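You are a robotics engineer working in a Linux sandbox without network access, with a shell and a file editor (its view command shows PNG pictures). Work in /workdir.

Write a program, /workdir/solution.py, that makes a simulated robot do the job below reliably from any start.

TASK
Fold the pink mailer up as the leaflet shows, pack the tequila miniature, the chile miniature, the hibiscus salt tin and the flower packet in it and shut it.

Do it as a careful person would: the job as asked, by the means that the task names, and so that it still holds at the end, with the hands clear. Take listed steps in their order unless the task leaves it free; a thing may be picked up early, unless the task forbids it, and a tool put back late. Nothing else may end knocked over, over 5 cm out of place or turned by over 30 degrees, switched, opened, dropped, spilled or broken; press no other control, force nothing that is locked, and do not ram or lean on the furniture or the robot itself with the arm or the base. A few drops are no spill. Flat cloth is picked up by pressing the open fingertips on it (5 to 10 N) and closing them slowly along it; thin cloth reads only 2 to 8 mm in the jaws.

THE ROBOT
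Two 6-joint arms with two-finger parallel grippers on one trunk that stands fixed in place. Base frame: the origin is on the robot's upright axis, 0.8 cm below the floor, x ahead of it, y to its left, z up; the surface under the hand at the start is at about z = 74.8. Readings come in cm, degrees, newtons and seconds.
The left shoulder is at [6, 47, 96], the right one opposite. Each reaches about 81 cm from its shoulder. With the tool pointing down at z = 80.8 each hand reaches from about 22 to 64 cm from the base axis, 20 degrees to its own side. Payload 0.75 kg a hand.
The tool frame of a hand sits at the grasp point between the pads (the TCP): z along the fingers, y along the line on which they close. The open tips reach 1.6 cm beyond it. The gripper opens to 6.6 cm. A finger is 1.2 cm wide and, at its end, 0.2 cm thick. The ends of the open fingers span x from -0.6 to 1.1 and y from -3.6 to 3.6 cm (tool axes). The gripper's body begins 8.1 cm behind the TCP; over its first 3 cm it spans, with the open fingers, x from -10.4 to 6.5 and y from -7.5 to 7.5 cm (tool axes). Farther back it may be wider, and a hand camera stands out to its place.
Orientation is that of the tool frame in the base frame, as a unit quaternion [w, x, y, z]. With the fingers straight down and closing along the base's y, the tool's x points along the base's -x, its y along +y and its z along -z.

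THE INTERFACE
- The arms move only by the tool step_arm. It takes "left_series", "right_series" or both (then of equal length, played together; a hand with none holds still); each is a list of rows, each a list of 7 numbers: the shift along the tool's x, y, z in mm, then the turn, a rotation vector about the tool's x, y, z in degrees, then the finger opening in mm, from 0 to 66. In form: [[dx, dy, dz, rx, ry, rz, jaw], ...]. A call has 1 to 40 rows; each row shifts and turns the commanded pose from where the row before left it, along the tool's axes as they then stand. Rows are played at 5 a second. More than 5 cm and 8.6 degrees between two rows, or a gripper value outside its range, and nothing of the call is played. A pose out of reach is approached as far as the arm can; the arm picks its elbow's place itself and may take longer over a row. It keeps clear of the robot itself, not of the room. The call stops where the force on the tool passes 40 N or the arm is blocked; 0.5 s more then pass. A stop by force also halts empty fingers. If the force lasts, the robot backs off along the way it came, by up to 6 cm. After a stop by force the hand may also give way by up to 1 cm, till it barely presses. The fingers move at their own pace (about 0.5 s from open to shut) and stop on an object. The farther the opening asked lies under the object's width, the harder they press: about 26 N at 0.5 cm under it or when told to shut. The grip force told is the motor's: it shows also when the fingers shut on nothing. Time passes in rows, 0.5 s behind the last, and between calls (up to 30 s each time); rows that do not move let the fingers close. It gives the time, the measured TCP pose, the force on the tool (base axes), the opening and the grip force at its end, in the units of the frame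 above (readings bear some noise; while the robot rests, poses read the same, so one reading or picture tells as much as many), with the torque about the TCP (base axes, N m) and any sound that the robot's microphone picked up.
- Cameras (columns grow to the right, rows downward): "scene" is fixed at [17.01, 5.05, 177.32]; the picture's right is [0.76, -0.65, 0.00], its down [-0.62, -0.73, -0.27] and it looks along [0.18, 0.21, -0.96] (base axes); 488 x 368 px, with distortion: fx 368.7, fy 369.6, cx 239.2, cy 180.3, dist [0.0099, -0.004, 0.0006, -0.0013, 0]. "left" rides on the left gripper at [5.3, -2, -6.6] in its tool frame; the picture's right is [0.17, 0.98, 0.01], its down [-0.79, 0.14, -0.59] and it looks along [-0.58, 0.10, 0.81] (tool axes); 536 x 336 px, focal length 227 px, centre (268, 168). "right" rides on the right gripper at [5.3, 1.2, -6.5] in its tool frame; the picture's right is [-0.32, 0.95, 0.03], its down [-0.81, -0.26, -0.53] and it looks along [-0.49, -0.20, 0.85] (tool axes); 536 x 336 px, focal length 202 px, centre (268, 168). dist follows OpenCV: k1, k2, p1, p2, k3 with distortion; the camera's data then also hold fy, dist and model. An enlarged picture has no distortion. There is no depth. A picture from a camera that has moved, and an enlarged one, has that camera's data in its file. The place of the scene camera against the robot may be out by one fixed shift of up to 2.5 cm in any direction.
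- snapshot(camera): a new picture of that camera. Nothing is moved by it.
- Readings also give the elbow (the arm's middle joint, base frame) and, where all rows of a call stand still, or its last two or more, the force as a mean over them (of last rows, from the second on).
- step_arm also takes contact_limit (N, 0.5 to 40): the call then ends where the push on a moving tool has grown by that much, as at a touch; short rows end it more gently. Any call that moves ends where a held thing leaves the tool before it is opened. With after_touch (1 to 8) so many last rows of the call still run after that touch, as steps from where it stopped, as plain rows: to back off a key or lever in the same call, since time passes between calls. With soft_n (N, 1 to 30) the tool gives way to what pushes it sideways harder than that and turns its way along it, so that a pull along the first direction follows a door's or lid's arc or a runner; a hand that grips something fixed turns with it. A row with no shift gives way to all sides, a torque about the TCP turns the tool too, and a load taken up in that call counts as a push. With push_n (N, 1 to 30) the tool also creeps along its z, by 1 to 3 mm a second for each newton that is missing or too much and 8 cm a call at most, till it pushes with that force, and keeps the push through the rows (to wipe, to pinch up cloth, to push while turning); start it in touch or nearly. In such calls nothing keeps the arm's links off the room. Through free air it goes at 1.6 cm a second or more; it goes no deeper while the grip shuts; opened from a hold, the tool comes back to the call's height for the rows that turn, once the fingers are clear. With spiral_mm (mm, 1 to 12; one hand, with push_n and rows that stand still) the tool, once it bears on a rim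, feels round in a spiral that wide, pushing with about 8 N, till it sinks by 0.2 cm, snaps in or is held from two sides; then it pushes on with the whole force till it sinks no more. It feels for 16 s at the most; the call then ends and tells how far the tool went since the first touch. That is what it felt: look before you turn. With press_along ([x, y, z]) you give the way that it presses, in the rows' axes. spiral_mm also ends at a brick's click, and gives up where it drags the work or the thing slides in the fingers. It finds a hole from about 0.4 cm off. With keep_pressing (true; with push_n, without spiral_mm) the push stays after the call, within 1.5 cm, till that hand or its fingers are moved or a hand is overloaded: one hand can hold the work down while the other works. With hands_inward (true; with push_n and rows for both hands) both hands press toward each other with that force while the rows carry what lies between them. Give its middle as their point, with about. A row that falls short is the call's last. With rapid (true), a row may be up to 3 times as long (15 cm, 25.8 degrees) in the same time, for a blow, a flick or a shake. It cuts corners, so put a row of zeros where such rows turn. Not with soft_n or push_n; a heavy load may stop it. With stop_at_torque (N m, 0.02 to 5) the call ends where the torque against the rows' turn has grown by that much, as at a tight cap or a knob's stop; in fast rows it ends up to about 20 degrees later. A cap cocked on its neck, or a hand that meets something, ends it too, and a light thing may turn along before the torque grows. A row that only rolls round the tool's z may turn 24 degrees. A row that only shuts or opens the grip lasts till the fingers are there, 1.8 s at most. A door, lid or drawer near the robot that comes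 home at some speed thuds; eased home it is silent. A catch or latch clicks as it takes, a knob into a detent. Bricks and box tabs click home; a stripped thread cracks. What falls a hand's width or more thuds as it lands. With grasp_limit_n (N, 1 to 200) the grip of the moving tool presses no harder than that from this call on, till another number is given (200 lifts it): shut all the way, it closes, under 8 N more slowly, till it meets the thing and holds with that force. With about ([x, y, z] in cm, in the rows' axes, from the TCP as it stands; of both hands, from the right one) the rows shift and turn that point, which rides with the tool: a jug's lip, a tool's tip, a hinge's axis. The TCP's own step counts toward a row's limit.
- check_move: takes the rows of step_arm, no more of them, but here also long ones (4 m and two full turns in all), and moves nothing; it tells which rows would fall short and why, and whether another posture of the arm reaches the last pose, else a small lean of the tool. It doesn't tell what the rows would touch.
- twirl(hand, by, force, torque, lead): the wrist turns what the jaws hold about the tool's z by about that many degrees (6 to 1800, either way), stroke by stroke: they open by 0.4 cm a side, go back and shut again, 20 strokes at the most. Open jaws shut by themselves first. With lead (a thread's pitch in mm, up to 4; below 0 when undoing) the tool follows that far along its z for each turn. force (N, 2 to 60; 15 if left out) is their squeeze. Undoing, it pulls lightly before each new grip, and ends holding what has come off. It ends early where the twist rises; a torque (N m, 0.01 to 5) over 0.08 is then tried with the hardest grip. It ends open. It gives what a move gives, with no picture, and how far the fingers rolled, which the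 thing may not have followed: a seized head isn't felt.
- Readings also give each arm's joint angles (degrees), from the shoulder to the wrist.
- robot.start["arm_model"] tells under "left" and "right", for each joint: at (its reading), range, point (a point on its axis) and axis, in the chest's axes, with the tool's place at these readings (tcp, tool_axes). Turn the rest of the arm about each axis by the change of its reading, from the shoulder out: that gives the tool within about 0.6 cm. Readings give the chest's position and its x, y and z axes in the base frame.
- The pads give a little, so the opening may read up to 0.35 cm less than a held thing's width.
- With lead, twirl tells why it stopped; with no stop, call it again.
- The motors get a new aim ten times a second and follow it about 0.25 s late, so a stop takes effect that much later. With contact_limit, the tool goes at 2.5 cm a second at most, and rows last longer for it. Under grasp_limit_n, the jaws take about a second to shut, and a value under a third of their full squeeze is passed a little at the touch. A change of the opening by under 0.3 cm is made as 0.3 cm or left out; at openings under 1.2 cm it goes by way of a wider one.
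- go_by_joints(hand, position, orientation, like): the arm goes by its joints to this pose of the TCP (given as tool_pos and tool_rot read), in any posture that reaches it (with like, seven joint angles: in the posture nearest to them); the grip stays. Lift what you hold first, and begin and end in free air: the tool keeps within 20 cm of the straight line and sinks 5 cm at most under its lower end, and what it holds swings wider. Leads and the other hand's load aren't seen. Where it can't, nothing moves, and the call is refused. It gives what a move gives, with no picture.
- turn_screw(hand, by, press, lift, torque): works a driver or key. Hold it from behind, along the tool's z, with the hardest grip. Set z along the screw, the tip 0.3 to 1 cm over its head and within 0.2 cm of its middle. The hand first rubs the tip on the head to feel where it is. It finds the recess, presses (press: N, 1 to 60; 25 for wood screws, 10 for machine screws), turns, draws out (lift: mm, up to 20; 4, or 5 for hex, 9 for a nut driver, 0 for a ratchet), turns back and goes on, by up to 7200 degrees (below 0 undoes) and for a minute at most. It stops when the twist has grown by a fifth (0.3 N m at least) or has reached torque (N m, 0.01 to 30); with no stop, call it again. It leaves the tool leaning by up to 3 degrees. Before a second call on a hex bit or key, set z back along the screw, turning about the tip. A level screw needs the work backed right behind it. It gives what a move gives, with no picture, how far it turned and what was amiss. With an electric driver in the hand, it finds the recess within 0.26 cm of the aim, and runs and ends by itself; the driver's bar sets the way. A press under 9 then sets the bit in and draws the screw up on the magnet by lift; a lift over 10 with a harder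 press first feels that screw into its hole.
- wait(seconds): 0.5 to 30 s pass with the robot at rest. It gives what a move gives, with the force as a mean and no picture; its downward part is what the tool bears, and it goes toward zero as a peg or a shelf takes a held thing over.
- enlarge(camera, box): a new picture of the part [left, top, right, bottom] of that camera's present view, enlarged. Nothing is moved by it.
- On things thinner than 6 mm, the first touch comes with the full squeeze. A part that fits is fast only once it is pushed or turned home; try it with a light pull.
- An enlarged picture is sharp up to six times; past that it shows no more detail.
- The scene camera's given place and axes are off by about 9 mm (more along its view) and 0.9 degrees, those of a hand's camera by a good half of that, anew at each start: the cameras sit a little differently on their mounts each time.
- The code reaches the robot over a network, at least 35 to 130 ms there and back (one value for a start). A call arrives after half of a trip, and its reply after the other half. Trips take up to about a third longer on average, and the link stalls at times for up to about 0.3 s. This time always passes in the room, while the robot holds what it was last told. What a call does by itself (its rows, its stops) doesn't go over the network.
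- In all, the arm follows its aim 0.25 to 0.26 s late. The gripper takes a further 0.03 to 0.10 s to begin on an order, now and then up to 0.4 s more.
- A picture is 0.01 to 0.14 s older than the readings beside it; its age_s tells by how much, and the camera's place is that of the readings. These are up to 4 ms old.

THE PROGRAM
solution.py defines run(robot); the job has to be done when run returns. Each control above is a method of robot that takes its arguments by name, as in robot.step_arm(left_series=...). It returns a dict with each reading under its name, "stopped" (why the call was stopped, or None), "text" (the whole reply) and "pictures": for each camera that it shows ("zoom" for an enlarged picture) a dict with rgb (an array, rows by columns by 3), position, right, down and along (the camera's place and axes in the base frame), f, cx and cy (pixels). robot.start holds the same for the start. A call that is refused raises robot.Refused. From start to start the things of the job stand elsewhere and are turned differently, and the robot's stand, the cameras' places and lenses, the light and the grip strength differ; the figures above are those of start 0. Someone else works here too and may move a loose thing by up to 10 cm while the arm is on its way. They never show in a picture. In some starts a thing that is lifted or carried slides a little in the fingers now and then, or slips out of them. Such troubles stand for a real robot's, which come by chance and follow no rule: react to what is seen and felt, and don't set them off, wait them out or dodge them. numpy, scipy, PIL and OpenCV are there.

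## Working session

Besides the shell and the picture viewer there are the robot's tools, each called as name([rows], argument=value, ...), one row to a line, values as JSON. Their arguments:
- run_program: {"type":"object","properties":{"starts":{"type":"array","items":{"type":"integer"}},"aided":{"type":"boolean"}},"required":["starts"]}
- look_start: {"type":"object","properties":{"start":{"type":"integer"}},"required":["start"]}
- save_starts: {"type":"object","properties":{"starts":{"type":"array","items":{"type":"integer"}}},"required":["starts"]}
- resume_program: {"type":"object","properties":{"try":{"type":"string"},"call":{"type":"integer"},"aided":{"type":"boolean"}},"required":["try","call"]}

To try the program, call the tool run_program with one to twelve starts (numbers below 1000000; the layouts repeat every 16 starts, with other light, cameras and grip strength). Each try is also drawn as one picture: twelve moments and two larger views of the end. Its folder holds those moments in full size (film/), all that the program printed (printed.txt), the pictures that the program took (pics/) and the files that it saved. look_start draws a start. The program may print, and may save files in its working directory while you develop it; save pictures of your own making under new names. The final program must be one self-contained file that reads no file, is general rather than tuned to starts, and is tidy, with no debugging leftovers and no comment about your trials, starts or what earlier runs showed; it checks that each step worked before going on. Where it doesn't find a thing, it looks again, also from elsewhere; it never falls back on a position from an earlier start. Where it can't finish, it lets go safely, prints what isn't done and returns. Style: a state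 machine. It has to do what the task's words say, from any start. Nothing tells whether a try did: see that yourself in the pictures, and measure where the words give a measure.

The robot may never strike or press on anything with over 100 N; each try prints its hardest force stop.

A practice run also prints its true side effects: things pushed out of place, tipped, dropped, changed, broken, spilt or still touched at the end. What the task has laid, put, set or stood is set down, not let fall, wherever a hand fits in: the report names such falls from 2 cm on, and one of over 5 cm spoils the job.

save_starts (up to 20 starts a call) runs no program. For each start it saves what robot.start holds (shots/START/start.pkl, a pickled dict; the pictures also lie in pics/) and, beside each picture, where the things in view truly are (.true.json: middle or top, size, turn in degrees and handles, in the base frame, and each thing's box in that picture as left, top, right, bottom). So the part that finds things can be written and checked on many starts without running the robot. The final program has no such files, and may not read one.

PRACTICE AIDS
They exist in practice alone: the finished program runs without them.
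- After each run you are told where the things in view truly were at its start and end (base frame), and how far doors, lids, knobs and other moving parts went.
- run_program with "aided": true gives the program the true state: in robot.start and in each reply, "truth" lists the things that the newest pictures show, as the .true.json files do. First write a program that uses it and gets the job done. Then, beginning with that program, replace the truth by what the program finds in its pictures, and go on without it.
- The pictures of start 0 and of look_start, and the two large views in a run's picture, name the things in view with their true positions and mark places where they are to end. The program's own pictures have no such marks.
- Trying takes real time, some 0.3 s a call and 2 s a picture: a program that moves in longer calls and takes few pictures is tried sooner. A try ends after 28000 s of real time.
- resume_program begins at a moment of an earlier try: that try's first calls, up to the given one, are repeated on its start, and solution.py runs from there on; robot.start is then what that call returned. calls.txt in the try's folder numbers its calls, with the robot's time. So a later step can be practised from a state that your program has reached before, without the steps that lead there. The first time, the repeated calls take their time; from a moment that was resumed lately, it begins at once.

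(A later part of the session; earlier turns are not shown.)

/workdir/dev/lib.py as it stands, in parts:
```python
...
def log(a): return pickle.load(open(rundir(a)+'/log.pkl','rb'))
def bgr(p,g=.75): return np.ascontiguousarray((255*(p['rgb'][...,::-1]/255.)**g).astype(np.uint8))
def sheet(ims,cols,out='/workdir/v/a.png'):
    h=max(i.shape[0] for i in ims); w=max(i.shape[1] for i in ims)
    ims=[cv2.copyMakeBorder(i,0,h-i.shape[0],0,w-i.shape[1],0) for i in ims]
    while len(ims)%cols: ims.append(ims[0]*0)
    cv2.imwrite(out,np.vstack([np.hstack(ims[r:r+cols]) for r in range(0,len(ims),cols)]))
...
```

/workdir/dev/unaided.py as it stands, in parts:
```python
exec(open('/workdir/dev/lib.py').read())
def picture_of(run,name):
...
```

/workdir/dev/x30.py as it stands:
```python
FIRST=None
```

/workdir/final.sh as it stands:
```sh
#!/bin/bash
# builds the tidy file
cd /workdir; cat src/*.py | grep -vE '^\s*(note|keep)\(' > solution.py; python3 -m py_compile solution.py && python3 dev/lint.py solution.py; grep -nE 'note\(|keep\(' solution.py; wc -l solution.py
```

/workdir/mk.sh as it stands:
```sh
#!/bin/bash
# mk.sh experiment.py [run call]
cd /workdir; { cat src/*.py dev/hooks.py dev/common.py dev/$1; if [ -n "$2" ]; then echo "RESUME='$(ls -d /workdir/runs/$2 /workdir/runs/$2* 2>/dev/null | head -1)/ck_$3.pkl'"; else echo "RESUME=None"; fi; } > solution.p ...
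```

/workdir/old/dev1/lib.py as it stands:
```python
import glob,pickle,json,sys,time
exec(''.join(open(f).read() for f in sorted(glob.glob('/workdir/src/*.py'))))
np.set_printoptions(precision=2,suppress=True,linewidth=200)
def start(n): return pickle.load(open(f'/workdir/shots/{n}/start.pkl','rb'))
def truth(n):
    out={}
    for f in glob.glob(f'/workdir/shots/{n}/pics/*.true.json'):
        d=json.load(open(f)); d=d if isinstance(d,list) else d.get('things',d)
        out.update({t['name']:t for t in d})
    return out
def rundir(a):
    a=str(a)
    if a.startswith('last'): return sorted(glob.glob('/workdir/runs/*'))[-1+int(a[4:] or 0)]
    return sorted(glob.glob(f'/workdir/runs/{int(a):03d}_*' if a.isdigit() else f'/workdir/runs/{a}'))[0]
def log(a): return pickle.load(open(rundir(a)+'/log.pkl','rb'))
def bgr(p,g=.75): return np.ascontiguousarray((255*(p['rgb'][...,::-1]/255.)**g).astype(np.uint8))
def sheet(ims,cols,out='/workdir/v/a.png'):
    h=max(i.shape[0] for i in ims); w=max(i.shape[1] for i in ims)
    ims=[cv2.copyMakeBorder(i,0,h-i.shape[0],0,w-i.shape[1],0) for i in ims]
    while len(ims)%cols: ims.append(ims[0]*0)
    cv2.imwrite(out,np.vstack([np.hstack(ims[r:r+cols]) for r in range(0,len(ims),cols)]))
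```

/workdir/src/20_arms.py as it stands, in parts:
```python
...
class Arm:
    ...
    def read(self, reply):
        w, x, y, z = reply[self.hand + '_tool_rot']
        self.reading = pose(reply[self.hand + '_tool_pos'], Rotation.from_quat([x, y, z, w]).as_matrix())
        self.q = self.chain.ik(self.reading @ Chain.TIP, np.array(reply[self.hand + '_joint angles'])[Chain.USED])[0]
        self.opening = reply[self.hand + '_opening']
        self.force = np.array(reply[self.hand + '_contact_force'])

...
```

```bash
cd /workdir && cat > /tmp/p.py <<'E'
exec(open('/workdir/dev/lib.py').read())
L=[e for e in log('095_start212') if e['cam']!='scene' and 'look' not in e and 3<e['arms'][e['cam']]['opening']<5]
ims=[]
for e in L[1:14]:
    im=bgr(e['pic']); cv2.putText(im,e['tag'],(4,14),0,.5,(0,255,255),1); ims.append(cv2.resize(im,None,fx=.75,fy=.75))
sheet([ims[i] for i in (0,1,3,4,5,7,8,12)],4)
E
python3 /tmp/p.py
```

```text
(no output)
```

View /workdir/v/a.png

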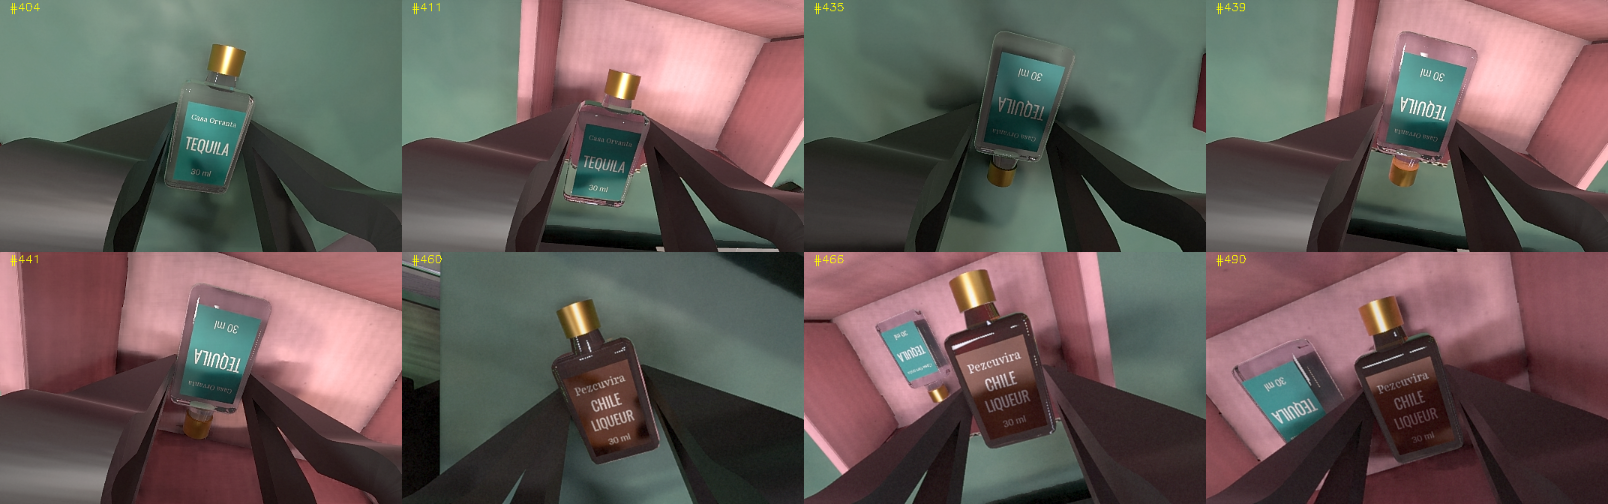

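```bash
cd /workdir && ./final.sh && ./mk.sh x30.py
```

```text
unused function run
unused global run
attribute box ravel 1344
2281 solution.py
```

run_program(starts=[236,237,238,239,240,241,242,243,244,245,246,247], aided=true)

```text
start 236: the program ran to its end; ended at 1082 s after 648 calls; force stops 0; side effects: none; picture: runs/096_start236/film.png
truly, at the start (base frame, cm): pink mailer middle [29.5, 22.6, 73.9], turned -102.0 degrees; tequila miniature middle [43.6, -15.3, 74.7], turned -51.0 degrees; pink mailer inside top [29.9, 22.5, 74.1], turned -102.0 degrees; chile miniature middle [34.0, -3.0, 74.7], turned -6.0 degrees; hibiscus salt tin middle [52.9, 36.3, 74.7], turned -37.0 degrees; flower packet middle [40.4, 50.2, 74.7], turned 56.0 degrees; pink mailer left inner wall middle [33.6, 41.8, 73.9], turned to 0.0 degrees (shut 90.0, open 0.0); pink mailer right back ear middle [35.6, 8.9, 73.9], turned to 0.0 degrees (shut 90.0, open 0.0); pink mailer left wall top middle [32.9, 38.6, 73.9], turned to 0.0 degrees (shut 90.0, open 0.0); pink mailer right inner wall middle [25.5, 3.4, 73.9], turned to 0.0 degrees (shut 90.0, open 0.0); pink mailer right wall top middle [26.1, 6.7, 73.9], turned to 0.0 degrees (shut 90.0, open 0.0); pink mailer left back ear middle [40.7, 32.6, 73.9], turned to 0.0 degrees (shut 90.0, open 0.0); pink mailer left outer wall middle [32.2, 35.2, 73.9], turned to -0.0 degrees (shut 90.0, open 0.0); pink mailer right outer wall middle [26.9, 10.0, 73.9], turned to -0.0 degrees (shut 90.0, open 0.0); pink mailer right lid wing middle [44.7, 8.2, 73.9], turned to 0.0 degrees (shut 90.0, open 0.0); pink mailer left lid wing middle [49.3, 29.6, 73.9], turned to 0.0 degrees (shut 90.0, open 0.0)
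truly, at the end (base frame, cm): pink mailer middle [35.5, 6.5, 73.9], turned -93.0 degrees; pink mailer right wall top middle [35.0, -3.0, 80.0], turned to 90.5 degrees (shut 90.0, open 0.0); pink mailer left wall top middle [35.9, 16.0, 80.1], turned to 80.1 degrees (shut 90.0, open 0.0); vodka bottle middle [35.5, -53.5, 91.9], turned -85.0 degrees; pink mailer left outer wall middle [35.9, 16.3, 77.0], turned to 89.6 degrees (shut 90.0, open 0.0); pink mailer right outer wall middle [35.0, -3.4, 77.0], turned to 89.5 degrees (shut 90.0, open 0.0); pink mailer right lid wing middle [35.1, -2.2, 77.6], turned to 89.0 degrees (shut 90.0, open 0.0); pink mailer left inner wall middle [35.9, 15.6, 77.2], turned to 99.1 degrees (shut 90.0, open 0.0); pink mailer right inner wall middle [35.0, -2.6, 77.0], turned to 88.8 degrees (shut 90.0, open 0.0); pink mailer lid middle [35.5, 6.5, 79.8], turned to 91.1 degrees (shut 90.0, open 0.0); pink mailer front wall middle [29.5, 6.8, 77.0], turned to 89.2 degrees (shut 90.0, open 0.0); pink mailer tuck flap middle [29.8, 6.8, 76.9], turned to 88.5 degrees (shut 90.0, open 0.0); dry vermouth bottle middle [57.9, -52.8, 111.1], turned -139.0 degrees
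truly, parts that move: pink mailer left inner wall turns from 90 (shut) to 0 (open) degrees: 0 at the start, 0 to 110.2 on the way, 99.1 at the end; pink mailer right back ear turns from 90 (shut) to 0 (open) degrees: 0 at the start, -12.8 to 145.2 on the way, 89.5 at the end; pink mailer left wall top turns from 90 (shut) to 0 (open) degrees: 0 at the start, 0 to 98.3 on the way, 80.1 at the end; pink mailer right inner wall turns from 90 (shut) to 0 (open) degrees: 0 at the start, 0 to 100.2 on the way, 88.8 at the end; pink mailer right wall top turns from 90 (shut) to 0 (open) degrees: 0 at the start, 0 to 99.2 on the way, 90.5 at the end; pink mailer left back ear turns from 90 (shut) to 0 (open) degrees: 0 at the start, -12.8 to 136.6 on the way, 89.5 at the end; pink mailer left outer wall turns from 90 (shut) to 0 (open) degrees: -0 at the start, -0 to 90.4 on the way, 89.6 at the end; pink mailer right outer wall turns from 90 (shut) to 0 (open) degrees: -0 at the start, -0 to 90.4 on the way, 89.5 at the end
clear: the tequila miniature is not where it was

start 237: the program ran to its end; ended at 984 s after 606 calls; force stops 1, the hardest at 53 N; side effects: kit box right dust is still touched; picture: runs/096_start237/film.png
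truly, at the start (base frame, cm): pink mailer middle [48.4, 13.2, 73.4], turned 38.0 degrees; tequila miniature middle [31.2, -11.7, 74.1], turned 154.0 degrees; pink mailer inside top [48.1, 13.5, 73.5], turned 38.0 degrees; chile miniature middle [51.3, 44.8, 74.1], turned -52.0 degrees; hibiscus salt tin middle [51.3, -16.3, 74.1], turned -93.0 degrees; flower packet middle [36.2, 45.8, 74.1], turned 24.0 degrees; pink mailer lid middle [37.4, 27.1, 73.4], turned to -0.0 degrees (shut 90.0, open 0.0); pink mailer tuck flap middle [32.2, 33.8, 73.4], turned to -0.0 degrees (shut 90.0, open 0.0); pink mailer right lid wing middle [46.0, 34.0, 73.4], turned to 0.0 degrees (shut 90.0, open 0.0); pink mailer back wall middle [42.8, 20.2, 73.4], turned to -0.0 degrees (shut 90.0, open 0.0); pink mailer left lid wing middle [28.7, 20.4, 73.4], turned to 0.0 degrees (shut 90.0, open 0.0); pink mailer right back ear middle [52.5, 27.6, 73.4], turned to 0.0 degrees (shut 90.0, open 0.0); pink mailer left back ear middle [33.4, 12.6, 73.4], turned to 0.0 degrees (shut 90.0, open 0.0); pink mailer left inner wall middle [32.9, 1.1, 73.4], turned to 0.0 degrees (shut 90.0, open 0.0); pink mailer left wall top middle [35.5, 3.1, 73.4], turned to 0.0 degrees (shut 90.0, open 0.0); pink mailer left outer wall middle [38.2, 5.2, 73.4], turned to -0.0 degrees (shut 90.0, open 0.0)
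truly, at the end (base frame, cm): pink mailer middle [35.8, 6.2, 73.4], turned -91.0 degrees; hibiscus salt tin middle [35.8, 2.9, 76.3], turned -93.0 degrees; flower packet middle [36.3, 9.6, 76.2], turned -90.0 degrees; pink mailer right lid wing middle [35.5, -2.6, 81.6], turned to 87.9 degrees (shut 90.0, open 0.0); pink mailer right wall top middle [35.6, -3.4, 79.4], turned to 92.3 degrees (shut 90.0, open 0.0); pink mailer left lid wing middle [35.9, 15.0, 81.6], turned to 87.9 degrees (shut 90.0, open 0.0); pink mailer right inner wall middle [35.6, -3.0, 76.4], turned to 87.0 degrees (shut 90.0, open 0.0); pink mailer right outer wall middle [35.6, -3.7, 76.4], turned to 89.5 degrees (shut 90.0, open 0.0); pink mailer left wall top middle [36.1, 15.7, 79.5], turned to 84.9 degrees (shut 90.0, open 0.0); pink mailer left inner wall middle [36.1, 15.3, 76.5], turned to 94.4 degrees (shut 90.0, open 0.0); pink mailer left outer wall middle [36.1, 16.0, 76.4], turned to 89.6 degrees (shut 90.0, open 0.0); pink mailer lid middle [37.3, 6.1, 83.3], turned to 47.2 degrees (shut 90.0, open 0.0); pink mailer tuck flap middle [31.0, 6.3, 88.9], turned to -1.1 degrees (shut 90.0, open 0.0); pink mailer front wall middle [29.9, 6.3, 76.4], turned to 89.5 degrees (shut 90.0, open 0.0); pink mailer back wall middle [41.7, 6.0, 76.4], turned to 91.3 degrees (shut 90.0, open 0.0)
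truly, parts that move: pink mailer lid turns from 90 (shut) to 0 (open) degrees: -0 at the start, -22.2 to 47.2 on the way, 47.2 at the end; pink mailer tuck flap turns from 90 (shut) to 0 (open) degrees: -0 at the start, -10.5 to 9.7 on the way, -1.1 at the end; pink mailer right lid wing turns from 90 (shut) to 0 (open) degrees: 0 at the start, -0.8 to 87.9 on the way, 87.9 at the end; pink mailer back wall turns from 90 (shut) to 0 (open) degrees: -0 at the start, -0 to 143.4 on the way, 91.3 at the end; pink mailer left lid wing turns from 90 (shut) to 0 (open) degrees: 0 at the start, -2.1 to 89.9 on the way, 87.9 at the end; pink mailer right back ear turns from 90 (shut) to 0 (open) degrees: 0 at the start, -16.4 to 140.8 on the way, 89.5 at the end; pink mailer left back ear turns from 90 (shut) to 0 (open) degrees: 0 at the start, -16.4 to 139.4 on the way, 89.5 at the end; pink mailer left inner wall turns from 90 (shut) to 0 (open) degrees: 0 at the start, 0 to 111.6 on the way, 94.4 at the end
raise_side: stopped in row 8 (right hand): the force on the tool passed its limit at 53 N (the readings are from after the stop); the commanded pose is now the measured one
tuck: a pose is out of reach
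recovering: a pose is out of reach
recovering: a pose is out of reach
recovering: a pose is out of reach
tuck: a pose is out of reach
recovering: a pose is out of reach
recovering: a pose is out of reach
recovering: a pose is out of reach
tuck: a pose is out of reach
recovering: a pose is out of reach
recovering: a pose is out of reach
recovering: a pose is out of reach
tuck: a pose is out of reach
recovering: a pose is out of reach
recovering: a pose is out of reach
recovering: a pose is out of reach
Not done: the step "tuck" and those after it.

start 238: the program ran to its end; ended at 1004 s after 571 calls; force stops 0; side effects: none; picture: runs/096_start238/film.png
truly, at the start (base frame, cm): pink mailer middle [34.9, 19.8, 74.2], turned -85.0 degrees; tequila miniature middle [38.5, -9.8, 74.9], turned -103.0 degrees; pink mailer inside top [35.3, 19.8, 74.3], turned -85.0 degrees; chile miniature middle [27.8, -14.3, 74.9], turned 0.0 degrees; hibiscus salt tin middle [51.9, 41.4, 75.0], turned 97.0 degrees; flower packet middle [33.3, 49.5, 75.0], turned 95.0 degrees; pink mailer right front ear middle [27.1, 7.0, 74.2], turned to -0.0 degrees (shut 90.0, open 0.0); pink mailer right wall top middle [36.2, 3.6, 74.2], turned to 0.0 degrees (shut 90.0, open 0.0); pink mailer right inner wall middle [36.5, 0.3, 74.2], turned to 0.0 degrees (shut 90.0, open 0.0); pink mailer right outer wall middle [36.0, 7.0, 74.2], turned to -0.0 degrees (shut 90.0, open 0.0); pink mailer right back ear middle [44.7, 8.5, 74.2], turned to 0.0 degrees (shut 90.0, open 0.0); pink mailer front wall middle [26.0, 19.1, 74.2], turned to 0.0 degrees (shut 90.0, open 0.0); pink mailer left inner wall middle [33.3, 39.4, 74.2], turned to 0.0 degrees (shut 90.0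, open 0.0); pink mailer left wall top middle [33.6, 36.0, 74.2], turned to 0.0 degrees (shut 90.0, open 0.0); pink mailer back wall middle [43.8, 20.5, 74.2], turned to -0.0 degrees (shut 90.0, open 0.0); pink mailer left outer wall middle [33.9, 32.7, 74.2], turned to -0.0 degrees (shut 90.0, open 0.0)
truly, at the end (base frame, cm): pink mailer middle [36.0, 7.2, 74.2], turned -94.0 degrees; pink mailer right wall top middle [35.2, -2.3, 80.3], turned to 85.1 degrees (shut 90.0, open 0.0); pink mailer left wall top middle [36.7, 16.7, 80.3], turned to 86.4 degrees (shut 90.0, open 0.0); pink mailer left outer wall middle [36.7, 17.0, 77.3], turned to 89.6 degrees (shut 90.0, open 0.0); pink mailer right outer wall middle [35.2, -2.6, 77.3], turned to 89.6 degrees (shut 90.0, open 0.0); pink mailer right lid wing middle [35.3, -1.5, 77.8], turned to 89.0 degrees (shut 90.0, open 0.0); pink mailer left inner wall middle [36.7, 16.3, 77.3], turned to 92.9 degrees (shut 90.0, open 0.0); pink mailer right inner wall middle [35.3, -1.9, 77.3], turned to 94.2 degrees (shut 90.0, open 0.0); vodka bottle middle [48.6, -53.7, 93.6], turned -95.0 degrees; pink mailer lid middle [36.0, 7.2, 80.0], turned to 91.1 degrees (shut 90.0, open 0.0); pink mailer front wall middle [30.1, 7.7, 77.2], turned to 89.2 degrees (shut 90.0, open 0.0)
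truly, parts that move: pink mailer right front ear turns from 90 (shut) to 0 (open) degrees: -0 at the start, -14.6 to 152.3 on the way, 89.5 at the end; pink mailer right wall top turns from 90 (shut) to 0 (open) degrees: 0 at the start, 0 to 98.5 on the way, 85.1 at the end; pink mailer right inner wall turns from 90 (shut) to 0 (open) degrees: 0 at the start, 0 to 109.8 on the way, 94.2 at the end; pink mailer right outer wall turns from 90 (shut) to 0 (open) degrees: -0 at the start, -0 to 90.4 on the way, 89.6 at the end; pink mailer right back ear turns from 90 (shut) to 0 (open) degrees: 0 at the start, -20 to 143.8 on the way, 89.5 at the end; pink mailer front wall turns from 90 (shut) to 0 (open) degrees: 0 at the start, 0 to 143.2 on the way, 89.2 at the end; pink mailer left inner wall turns from 90 (shut) to 0 (open) degrees: 0 at the start, 0 to 109.8 on the way, 92.9 at the end; pink mailer left wall top turns from 90 (shut) to 0 (open) degrees: 0 at the start, -1.3 to 99.2 on the way, 86.4 at the end

start 239: the program ran to its end; ended at 1032 s after 605 calls; force stops 0; side effects: none; picture: runs/096_start239/film.png
truly, at the start (base frame, cm): pink mailer middle [29.7, 21.7, 73.9], turned -90.0 degrees; tequila miniature middle [26.6, 51.1, 74.7], turned -84.0 degrees; pink mailer inside top [30.1, 21.7, 74.0], turned -90.0 degrees; chile miniature middle [33.6, -13.4, 74.7], turned -150.0 degrees; hibiscus salt tin middle [50.9, 48.4, 74.6], turned 25.0 degrees; flower packet middle [23.0, -11.1, 74.6], turned -52.0 degrees; pink mailer right inner wall middle [29.5, 2.1, 73.9], turned to 0.0 degrees (shut 90.0, open 0.0); pink mailer right wall top middle [29.6, 5.4, 73.9], turned to 0.0 degrees (shut 90.0, open 0.0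); pink mailer right outer wall middle [29.6, 8.8, 73.9], turned to -0.0 degrees (shut 90.0, open 0.0); pink mailer right front ear middle [20.8, 9.6, 73.9], turned to -0.0 degrees (shut 90.0, open 0.0); pink mailer left inner wall middle [29.8, 41.3, 73.9], turned to 0.0 degrees (shut 90.0, open 0.0); pink mailer right back ear middle [38.4, 9.5, 73.9], turned to 0.0 degrees (shut 90.0, open 0.0); pink mailer left wall top middle [29.8, 38.0, 73.9], turned to 0.0 degrees (shut 90.0, open 0.0); pink mailer left outer wall middle [29.8, 34.6, 73.9], turned to -0.0 degrees (shut 90.0, open 0.0); pink mailer left back ear middle [38.6, 33.7, 73.9], turned to 0.0 degrees (shut 90.0, open 0.0); pink mailer left front ear middle [21.0, 33.9, 73.9], turned to -0.0 degrees (shut 90.0, open 0.0)
truly, at the end (base frame, cm): pink mailer middle [35.9, 6.7, 73.9], turned -96.0 degrees; vodka bottle middle [42.5, -48.1, 92.0], turned -125.0 degrees; dry vermouth bottle middle [56.2, -44.3, 111.7], turned -110.0 degrees; pink mailer right wall top middle [34.9, -2.8, 80.0], turned to 88.4 degrees (shut 90.0, open 0.0); pink mailer left wall top middle [36.9, 16.1, 80.0], turned to 80.3 degrees (shut 90.0, open 0.0); pink mailer left outer wall middle [36.9, 16.5, 76.9], turned to 89.6 degrees (shut 90.0, open 0.0); pink mailer right outer wall middle [34.9, -3.1, 76.9], turned to 89.5 degrees (shut 90.0, open 0.0); pink mailer left front ear middle [33.6, 16.5, 76.8], turned to 89.5 degrees (shut 90.0, open 0.0); pink mailer right lid wing middle [35.0, -2.0, 77.5], turned to 89.0 degrees (shut 90.0, open 0.0); pink mailer left inner wall middle [36.8, 15.8, 77.1], turned to 98.9 degrees (shut 90.0, open 0.0); pink mailer right inner wall middle [35.0, -2.4, 77.0], turned to 90.9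 degrees (shut 90.0, open 0.0); pink mailer lid middle [35.9, 6.7, 79.7], turned to 91.1 degrees (shut 90.0, open 0.0)
truly, parts that move: pink mailer right inner wall turns from 90 (shut) to 0 (open) degrees: 0 at the start, -3.2 to 104 on the way, 90.9 at the end; pink mailer right wall top turns from 90 (shut) to 0 (open) degrees: 0 at the start, 0 to 99.1 on the way, 88.4 at the end; pink mailer right outer wall turns from 90 (shut) to 0 (open) degrees: -0 at the start, -0 to 90.4 on the way, 89.5 at the end; pink mailer right front ear turns from 90 (shut) to 0 (open) degrees: -0 at the start, -12 to 149 on the way, 89.5 at the end; pink mailer left inner wall turns from 90 (shut) to 0 (open) degrees: 0 at the start, 0 to 110.8 on the way, 98.9 at the end; pink mailer right back ear turns from 90 (shut) to 0 (open) degrees: 0 at the start, -12.7 to 139.7 on the way, 89.5 at the end; pink mailer left wall top turns from 90 (shut) to 0 (open) degrees: 0 at the start, -1.3 to 98.8 on the way, 80.3 at the end; pink mailer left outer wall turns from 90 (shut) to 0 (open) degrees: -0 at the start, -0 to 90.4 on the way, 89.6 at the end

start 240: the program ran to its end; ended at 570 s after 581 calls; force stops 0; side effects: none; picture: runs/096_start240/film.png
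truly, at the start (base frame, cm): pink mailer middle [42.5, 23.2, 75.0], turned 86.0 degrees; tequila miniature middle [30.9, -17.4, 75.7], turned 110.0 degrees; pink mailer inside top [42.1, 23.2, 75.1], turned 86.0 degrees; chile miniature middle [24.7, 41.4, 75.7], turned 115.0 degrees; hibiscus salt tin middle [53.7, -7.2, 75.7], turned 24.0 degrees; flower packet middle [60.6, 41.6, 75.8], turned -106.0 degrees; pink mailer left back ear middle [32.8, 11.8, 75.0], turned to 0.0 degrees (shut 90.0, open 0.0); pink mailer left lid wing middle [23.9, 13.6, 75.0], turned to 0.0 degrees (shut 90.0, open 0.0); pink mailer left inner wall middle [41.0, 3.6, 75.0], turned to 0.0 degrees (shut 90.0, open 0.0); pink mailer left wall top middle [41.3, 6.9, 75.0], turned to 0.0 degrees (shut 90.0, open 0.0); pink mailer left outer wall middle [41.5, 10.3, 75.0], turned to -0.0 degrees (shut 90.0, open 0.0); pink mailer right back ear middle [34.6, 35.9, 75.0], turned to 0.0 degrees (shut 90.0, open 0.0); pink mailer right lid wing middle [25.5, 35.4, 75.0], turned to 0.0 degrees (shut 90.0, open 0.0); pink mailer back wall middle [33.5, 23.8, 75.0], turned to -0.0 degrees (shut 90.0, open 0.0); pink mailer lid middle [24.8, 24.5, 75.0], turned to -0.0 degrees (shut 90.0, open 0.0); pink mailer left front ear middle [50.4, 10.5, 75.0], turned to -0.0 degrees (shut 90.0, open 0.0)
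truly, at the end (base frame, cm): pink mailer middle [42.5, 23.1, 75.0], turned 86.0 degrees; tequila miniature middle [44.6, -21.4, 75.7], turned 77.0 degrees; pink mailer inside top [42.1, 23.1, 75.1], turned 86.0 degrees; chile miniature middle [25.7, 47.1, 75.7], turned 117.0 degrees; hibiscus salt tin middle [55.0, -12.4, 75.7], turned 25.0 degrees; flower packet middle [60.6, 41.4, 75.8], turned -105.0 degrees; pink mailer right back ear middle [34.5, 35.8, 75.0], turned to 0.0 degrees (shut 90.0, open 0.0); pink mailer right inner wall middle [43.8, 42.7, 75.0], turned to -0.0 degrees (shut 90.0, open 0.0); pink mailer right wall top middle [43.6, 39.4, 75.0], turned to -0.0 degrees (shut 90.0, open 0.0); pink mailer right outer wall middle [43.3, 36.0, 75.0], turned to 0.0 degrees (shut 90.0, open 0.0); pink mailer right lid wing middle [25.4, 35.2, 75.0], turned to 0.0 degrees (shut 90.0, open 0.0); pink mailer back wall middle [33.5, 23.7, 75.0], turned to -0.0 degrees (shut 90.0, open 0.0); pink mailer right front ear middle [52.1, 34.6, 75.0], turned to 0.0 degrees (shut 90.0, open 0.0); pink mailer lid middle [24.8, 24.3, 75.0], turned to 0.0 degrees (shut 90.0, open 0.0); pink mailer tuck flap middle [16.4, 24.8, 75.0], turned to 0.0 degrees (shut 90.0, open 0.0); pink mailer front wall middle [51.4, 22.5, 75.0], turned to 0.0 degrees (shut 90.0, open 0.0)
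truly, parts that move: pink mailer left back ear turns from 90 (shut) to 0 (open) degrees: 0 at the start, 0 to 0 on the way, 0 at the end; pink mailer left lid wing turns from 90 (shut) to 0 (open) degrees: 0 at the start, 0 to 0 on the way, 0 at the end; pink mailer left inner wall turns from 90 (shut) to 0 (open) degrees: 0 at the start, 0 to 0 on the way, 0 at the end; pink mailer left wall top turns from 90 (shut) to 0 (open) degrees: 0 at the start, 0 to 0 on the way, 0 at the end; pink mailer left outer wall turns from 90 (shut) to 0 (open) degrees: -0 at the start, -0 to -0 on the way, 0 at the end; pink mailer right back ear turns from 90 (shut) to 0 (open) degrees: 0 at the start, 0 to 0 on the way, 0 at the end; pink mailer right lid wing turns from 90 (shut) to 0 (open) degrees: 0 at the start, 0 to 0 on the way, 0 at the end; pink mailer back wall turns from 90 (shut) to 0 (open) degrees: -0 at the start, -0 to -0 on the way, -0 at the end
clear: there is no clear way for the flower packet
place: the fingertips miss the slot
place: the fingertips miss the slot
place: the fingertips miss the slot
place: the fingertips miss the slot
Not done: the step "place" and those after it.

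start 241: the program ran to its end; ended at 1126 s after 667 calls; force stops 0; side effects: none; picture: runs/096_start241/film.png
truly, at the start (base frame, cm): pink mailer middle [30.9, 24.3, 75.1], turned -102.0 degrees; tequila miniature middle [36.8, -13.8, 75.8], turned 98.0 degrees; pink mailer inside top [31.3, 24.2, 75.3], turned -102.0 degrees; chile miniature middle [43.0, -0.8, 75.8], turned -175.0 degrees; hibiscus salt tin middle [32.1, 51.8, 75.8], turned 100.0 degrees; flower packet middle [39.8, 55.1, 75.9], turned 7.0 degrees; pink mailer right inner wall middle [26.9, 5.1, 75.1], turned to 0.0 degrees (shut 90.0, open 0.0); pink mailer right back ear middle [37.0, 10.6, 75.1], turned to 0.0 degrees (shut 90.0, open 0.0); pink mailer right wall top middle [27.6, 8.4, 75.1], turned to 0.0 degrees (shut 90.0, open 0.0); pink mailer right outer wall middle [28.3, 11.7, 75.1], turned to -0.0 degrees (shut 90.0, open 0.0); pink mailer right lid wing middle [46.1, 9.9, 75.1], turned to 0.0 degrees (shut 90.0, open 0.0); pink mailer left outer wall middle [33.6, 36.9, 75.1], turned to -0.0 degrees (shut 90.0, open 0.0); pink mailer left wall top middle [34.3, 40.3, 75.1], turned to 0.0 degrees (shut 90.0, open 0.0); pink mailer left front ear middle [24.8, 38.0, 75.1], turned to -0.0 degrees (shut 90.0, open 0.0); pink mailer left inner wall middle [35.0, 43.5, 75.1], turned to 0.0 degrees (shut 90.0, open 0.0); pink mailer left back ear middle [42.1, 34.3, 75.1], turned to 0.0 degrees (shut 90.0, open 0.0)
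truly, at the end (base frame, cm): pink mailer middle [36.0, 7.2, 75.1], turned -94.0 degrees; pink mailer left wall top middle [36.7, 16.6, 81.3], turned to 80.6 degrees (shut 90.0, open 0.0); pink mailer right wall top middle [35.3, -2.3, 81.2], turned to 88.4 degrees (shut 90.0, open 0.0); pink mailer left outer wall middle [36.7, 17.0, 78.2], turned to 89.6 degrees (shut 90.0, open 0.0); pink mailer left inner wall middle [36.7, 16.3, 78.3], turned to 98.6 degrees (shut 90.0, open 0.0); pink mailer right outer wall middle [35.3, -2.7, 78.2], turned to 89.5 degrees (shut 90.0, open 0.0); pink mailer right lid wing middle [35.4, -1.6, 78.7], turned to 89.0 degrees (shut 90.0, open 0.0); pink mailer right inner wall middle [35.3, -2.0, 78.2], turned to 90.9 degrees (shut 90.0, open 0.0); dry vermouth bottle middle [61.1, -42.1, 112.8], turned -138.0 degrees; vodka bottle middle [50.8, -50.0, 94.3], turned -120.0 degrees; pink mailer lid middle [36.0, 7.2, 81.0], turned to 91.2 degrees (shut 90.0, open 0.0); pink mailer front wall middle [30.1, 7.6, 78.1], turned to 89.2 degrees (shut 90.0, open 0.0)
truly, parts that move: pink mailer right inner wall turns from 90 (shut) to 0 (open) degrees: 0 at the start, 0 to 109.5 on the way, 90.9 at the end; pink mailer right back ear turns from 90 (shut) to 0 (open) degrees: 0 at the start, -16.5 to 141.7 on the way, 89.5 at the end; pink mailer right wall top turns from 90 (shut) to 0 (open) degrees: 0 at the start, 0 to 99 on the way, 88.4 at the end; pink mailer right outer wall turns from 90 (shut) to 0 (open) degrees: -0 at the start, -0 to 90.4 on the way, 89.5 at the end; pink mailer right lid wing turns from 90 (shut) to 0 (open) degrees: 0 at the start, -0.2 to 89.8 on the way, 89 at the end; pink mailer left outer wall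 turns from 90 (shut) to 0 (open) degrees: -0 at the start, -0 to 90.4 on the way, 89.6 at the end; pink mailer left wall top turns from 90 (shut) to 0 (open) degrees: 0 at the start, 0 to 99.7 on the way, 80.6 at the end; pink mailer left front ear turns from 90 (shut) to 0 (open) degrees: -0 at the start, -15.7 to 145.1 on the way, 89.5 at the end
pack: the flower packet is not between the fingers
pack: the flower packet is not between the fingers

start 242: the program ran to its end; ended at 1112 s after 658 calls; force stops 1, the hardest at 40 N; side effects: none; picture: runs/096_start242/film.png
truly, at the start (base frame, cm): pink mailer middle [33.3, 10.9, 75.0], turned -62.0 degrees; tequila miniature middle [39.2, 41.6, 75.7], turned 13.0 degrees; pink mailer inside top [33.7, 11.1, 75.1], turned -62.0 degrees; chile miniature middle [47.6, -13.5, 75.7], turned 60.0 degrees; hibiscus salt tin middle [55.8, 39.6, 75.8], turned -11.0 degrees; flower packet middle [30.3, -12.3, 75.8], turned -153.0 degrees; pink mailer right outer wall middle [39.5, -0.4, 75.0], turned to -0.0 degrees (shut 90.0, open 0.0); pink mailer right front ear middle [31.3, -3.9, 75.0], turned to -0.0 degrees (shut 90.0, open 0.0); pink mailer right wall top middle [41.1, -3.4, 75.0], turned to 0.0 degrees (shut 90.0, open 0.0); pink mailer right inner wall middle [42.7, -6.3, 75.0], turned to 0.0 degrees (shut 90.0, open 0.0); pink mailer left back ear middle [35.3, 25.8, 75.0], turned to 0.0 degrees (shut 90.0, open 0.0); pink mailer left lid wing middle [43.8, 29.0, 75.0], turned to 0.0 degrees (shut 90.0, open 0.0); pink mailer front wall middle [25.5, 6.7, 75.0], turned to 0.0 degrees (shut 90.0, open 0.0); pink mailer right back ear middle [46.8, 4.5, 75.0], turned to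 0.0 degrees (shut 90.0, open 0.0); pink mailer left inner wall middle [24.0, 28.2, 75.0], turned to 0.0 degrees (shut 90.0, open 0.0); pink mailer left wall top middle [25.6, 25.2, 75.0], turned to 0.0 degrees (shut 90.0, open 0.0)
truly, at the end (base frame, cm): pink mailer middle [35.5, 7.0, 75.0], turned -93.0 degrees; pink mailer right wall top middle [35.1, -2.5, 81.2], turned to 81.2 degrees (shut 90.0, open 0.0); pink mailer left wall top middle [35.9, 16.5, 81.1], turned to 89.4 degrees (shut 90.0, open 0.0); pink mailer left outer wall middle [35.9, 16.8, 78.1], turned to 89.5 degrees (shut 90.0, open 0.0); pink mailer right outer wall middle [35.1, -2.8, 78.1], turned to 89.6 degrees (shut 90.0, open 0.0); pink mailer right lid wing middle [35.1, -1.7, 78.6], turned to 89.0 degrees (shut 90.0, open 0.0); pink mailer right inner wall middle [35.1, -2.1, 78.2], turned to 98.0 degrees (shut 90.0, open 0.0); pink mailer left inner wall middle [35.9, 16.1, 78.1], turned to 90.0 degrees (shut 90.0, open 0.0); vodka bottle middle [36.7, -54.7, 93.3], turned -120.0 degrees; pink mailer lid middle [35.5, 7.0, 80.9], turned to 91.1 degrees (shut 90.0, open 0.0); pink mailer front wall middle [29.6, 7.3, 78.0], turned to 89.2 degrees (shut 90.0, open 0.0); pink mailer tuck flap middle [29.9, 7.2, 77.9], turned to 88.5 degrees (shut 90.0, open 0.0)
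truly, parts that move: pink mailer right outer wall turns from 90 (shut) to 0 (open) degrees: -0 at the start, -0 to 90.4 on the way, 89.6 at the end; pink mailer right front ear turns from 90 (shut) to 0 (open) degrees: -0 at the start, -14.5 to 151.8 on the way, 89.5 at the end; pink mailer right wall top turns from 90 (shut) to 0 (open) degrees: 0 at the start, 0 to 97 on the way, 81.2 at the end; pink mailer right inner wall turns from 90 (shut) to 0 (open) degrees: 0 at the start, 0 to 110.9 on the way, 98 at the end; pink mailer left back ear turns from 90 (shut) to 0 (open) degrees: 0 at the start, -17.8 to 144.6 on the way, 89.5 at the end; pink mailer left lid wing turns from 90 (shut) to 0 (open) degrees: 0 at the start, -1.7 to 90.7 on the way, 89 at the end; pink mailer front wall turns from 90 (shut) to 0 (open) degrees: 0 at the start, 0 to 143.2 on the way, 89.2 at the end; pink mailer right back ear turns from 90 (shut) to 0 (open) degrees: 0 at the start, -17.8 to 145.8 on the way, 89.5 at the end
front_wall: stopped in row 6 (left hand): the force on the tool passed its limit at 40 N (the readings are from after the stop); the commanded pose is now the measured one

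start 243: the program ran to its end; ended at 1024 s after 594 calls; force stops 0; side effects: none; picture: runs/096_start243/film.png
truly, at the start (base frame, cm): pink mailer middle [50.9, 17.7, 73.8], turned 103.0 degrees; tequila miniature middle [49.1, -16.7, 74.5], turned -115.0 degrees; pink mailer inside top [50.5, 17.6, 73.9], turned 103.0 degrees; chile miniature middle [52.7, 48.9, 74.5], turned 49.0 degrees; hibiscus salt tin middle [28.5, 49.0, 74.6], turned 166.0 degrees; flower packet middle [29.7, -12.2, 74.5], turned -89.0 degrees; pink mailer left lid wing middle [35.9, 3.1, 73.8], turned to 0.0 degrees (shut 90.0, open 0.0); pink mailer right inner wall middle [46.7, 36.8, 73.8], turned to 0.0 degrees (shut 90.0, open 0.0); pink mailer tuck flap middle [25.4, 12.0, 73.8], turned to -0.0 degrees (shut 90.0, open 0.0); pink mailer right wall top middle [47.4, 33.6, 73.8], turned to 0.0 degrees (shut 90.0, open 0.0); pink mailer lid middle [33.6, 13.8, 73.8], turned to -0.0 degrees (shut 90.0, open 0.0); pink mailer left back ear middle [44.9, 3.9, 73.8], turned to 0.0 degrees (shut 90.0, open 0.0); pink mailer right outer wall middle [48.1, 30.3, 73.8], turned to -0.0 degrees (shut 90.0, open 0.0); pink mailer right back ear middle [39.7, 27.6, 73.8], turned to 0.0 degrees (shut 90.0, open 0.0); pink mailer back wall middle [42.2, 15.7, 73.8], turned to -0.0 degrees (shut 90.0, open 0.0); pink mailer right front ear middle [56.9, 31.4, 73.8], turned to -0.0 degrees (shut 90.0, open 0.0)
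truly, at the end (base frame, cm): pink mailer middle [35.5, 6.6, 73.8], turned -100.0 degrees; pink mailer right wall top middle [33.9, -2.7, 79.9], turned to 86.4 degrees (shut 90.0, open 0.0); pink mailer left wall top middle [37.1, 16.0, 79.9], turned to 86.4 degrees (shut 90.0, open 0.0); pink mailer right front ear middle [30.6, -2.2, 76.8], turned to 89.5 degrees (shut 90.0, open 0.0); pink mailer right outer wall middle [33.9, -3.1, 76.9], turned to 89.6 degrees (shut 90.0, open 0.0); pink mailer left outer wall middle [37.1, 16.4, 76.9], turned to 89.6 degrees (shut 90.0, open 0.0); pink mailer right lid wing middle [34.1, -2.0, 77.4], turned to 89.0 degrees (shut 90.0, open 0.0); pink mailer right inner wall middle [34.0, -2.4, 76.9], turned to 92.9 degrees (shut 90.0, open 0.0); pink mailer left lid wing middle [37.0, 15.3, 77.4], turned to 89.0 degrees (shut 90.0, open 0.0); pink mailer left inner wall middle [37.0, 15.7, 76.9], turned to 93.0 degrees (shut 90.0, open 0.0); pink mailer lid middle [35.5, 6.6, 79.7], turned to 91.1 degrees (shut 90.0, open 0.0); vodka bottle middle [50.0, -55.1, 93.3], turned -152.0 degrees
truly, parts that move: pink mailer left lid wing turns from 90 (shut) to 0 (open) degrees: 0 at the start, -3.4 to 89.3 on the way, 89 at the end; pink mailer right inner wall turns from 90 (shut) to 0 (open) degrees: 0 at the start, -3.8 to 109.6 on the way, 92.9 at the end; pink mailer tuck flap turns from 90 (shut) to 0 (open) degrees: -0 at the start, -10.5 to 125.1 on the way, 88.5 at the end; pink mailer right wall top turns from 90 (shut) to 0 (open) degrees: 0 at the start, 0 to 98.9 on the way, 86.4 at the end; pink mailer lid turns from 90 (shut) to 0 (open) degrees: -0 at the start, -18.9 to 91.1 on the way, 91.1 at the end; pink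 mailer left back ear turns from 90 (shut) to 0 (open) degrees: 0 at the start, -11.1 to 145.1 on the way, 89.5 at the end; pink mailer right outer wall turns from 90 (shut) to 0 (open) degrees: -0 at the start, -0 to 90.4 on the way, 89.6 at the end; pink mailer right back ear turns from 90 (shut) to 0 (open) degrees: 0 at the start, -11.1 to 139.9 on the way, 89.5 at the end

start 244: the program ran to its end; ended at 1066 s after 602 calls; force stops 0; side effects: none; picture: runs/096_start244/film.png
truly, at the start (base frame, cm): pink mailer middle [28.6, 21.3, 74.5], turned -84.0 degrees; tequila miniature middle [31.5, 53.6, 75.2], turned 127.0 degrees; pink mailer inside top [29.0, 21.3, 74.7], turned -84.0 degrees; chile miniature middle [24.5, -16.0, 75.2], turned 130.0 degrees; hibiscus salt tin middle [48.5, -0.5, 75.3], turned -90.0 degrees; flower packet middle [44.9, 46.7, 75.3], turned -113.0 degrees; pink mailer right wall top middle [30.4, 5.1, 74.5], turned to 0.0 degrees (shut 90.0, open 0.0); pink mailer right inner wall middle [30.8, 1.8, 74.5], turned to 0.0 degrees (shut 90.0, open 0.0); pink mailer right outer wall middle [30.0, 8.5, 74.5], turned to -0.0 degrees (shut 90.0, open 0.0); pink mailer right front ear middle [21.2, 8.3, 74.5], turned to -0.0 degrees (shut 90.0, open 0.0); pink mailer right back ear middle [38.7, 10.2, 74.5], turned to 0.0 degrees (shut 90.0, open 0.0); pink mailer front wall middle [19.7, 20.3, 74.5], turned to 0.0 degrees (shut 90.0, open 0.0); pink mailer back wall middle [37.5, 22.3, 74.5], turned to -0.0 degrees (shut 90.0, open 0.0); pink mailer right lid wing middle [47.6, 12.4, 74.5], turned to 0.0 degrees (shut 90.0, open 0.0); pink mailer left inner wall middle [26.4, 40.8, 74.5], turned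 to 0.0 degrees (shut 90.0, open 0.0); pink mailer left back ear middle [36.0, 34.3, 74.5], turned to 0.0 degrees (shut 90.0, open 0.0)
truly, at the end (base frame, cm): pink mailer middle [37.0, 6.5, 74.5], turned -96.0 degrees; vodka bottle middle [40.8, -48.4, 93.9], turned -41.0 degrees; pink mailer left wall top middle [37.9, 15.9, 80.7], turned to 86.0 degrees (shut 90.0, open 0.0); pink mailer right wall top middle [36.0, -3.0, 80.6], turned to 92.0 degrees (shut 90.0, open 0.0); pink mailer left outer wall middle [37.9, 16.3, 77.6], turned to 89.6 degrees (shut 90.0, open 0.0); pink mailer left front ear middle [34.6, 16.2, 77.5], turned to 89.5 degrees (shut 90.0, open 0.0); pink mailer right outer wall middle [36.0, -3.3, 77.6], turned to 89.6 degrees (shut 90.0, open 0.0); pink mailer left inner wall middle [37.8, 15.6, 77.7], turned to 93.3 degrees (shut 90.0, open 0.0); pink mailer right lid wing middle [36.1, -2.2, 78.2], turned to 89.0 degrees (shut 90.0, open 0.0); pink mailer right inner wall middle [36.1, -2.6, 77.6], turned to 87.4 degrees (shut 90.0, open 0.0); dry vermouth bottle middle [61.9, -44.5, 112.9], turned -81.0 degrees; pink mailer lid middle [37.0, 6.5, 80.4], turned to 91.1 degrees (shut 90.0, open 0.0); leaflet middle [69.1, 25.1, 87.7], turned -81.0 degrees; pink mailer front wall middle [31.0, 7.0, 77.6], turned to 89.1 degrees (shut 90.0, open 0.0); pink mailer tuck flap middle [31.3, 7.0, 77.5], turned to 88.5 degrees (shut 90.0, open 0.0)
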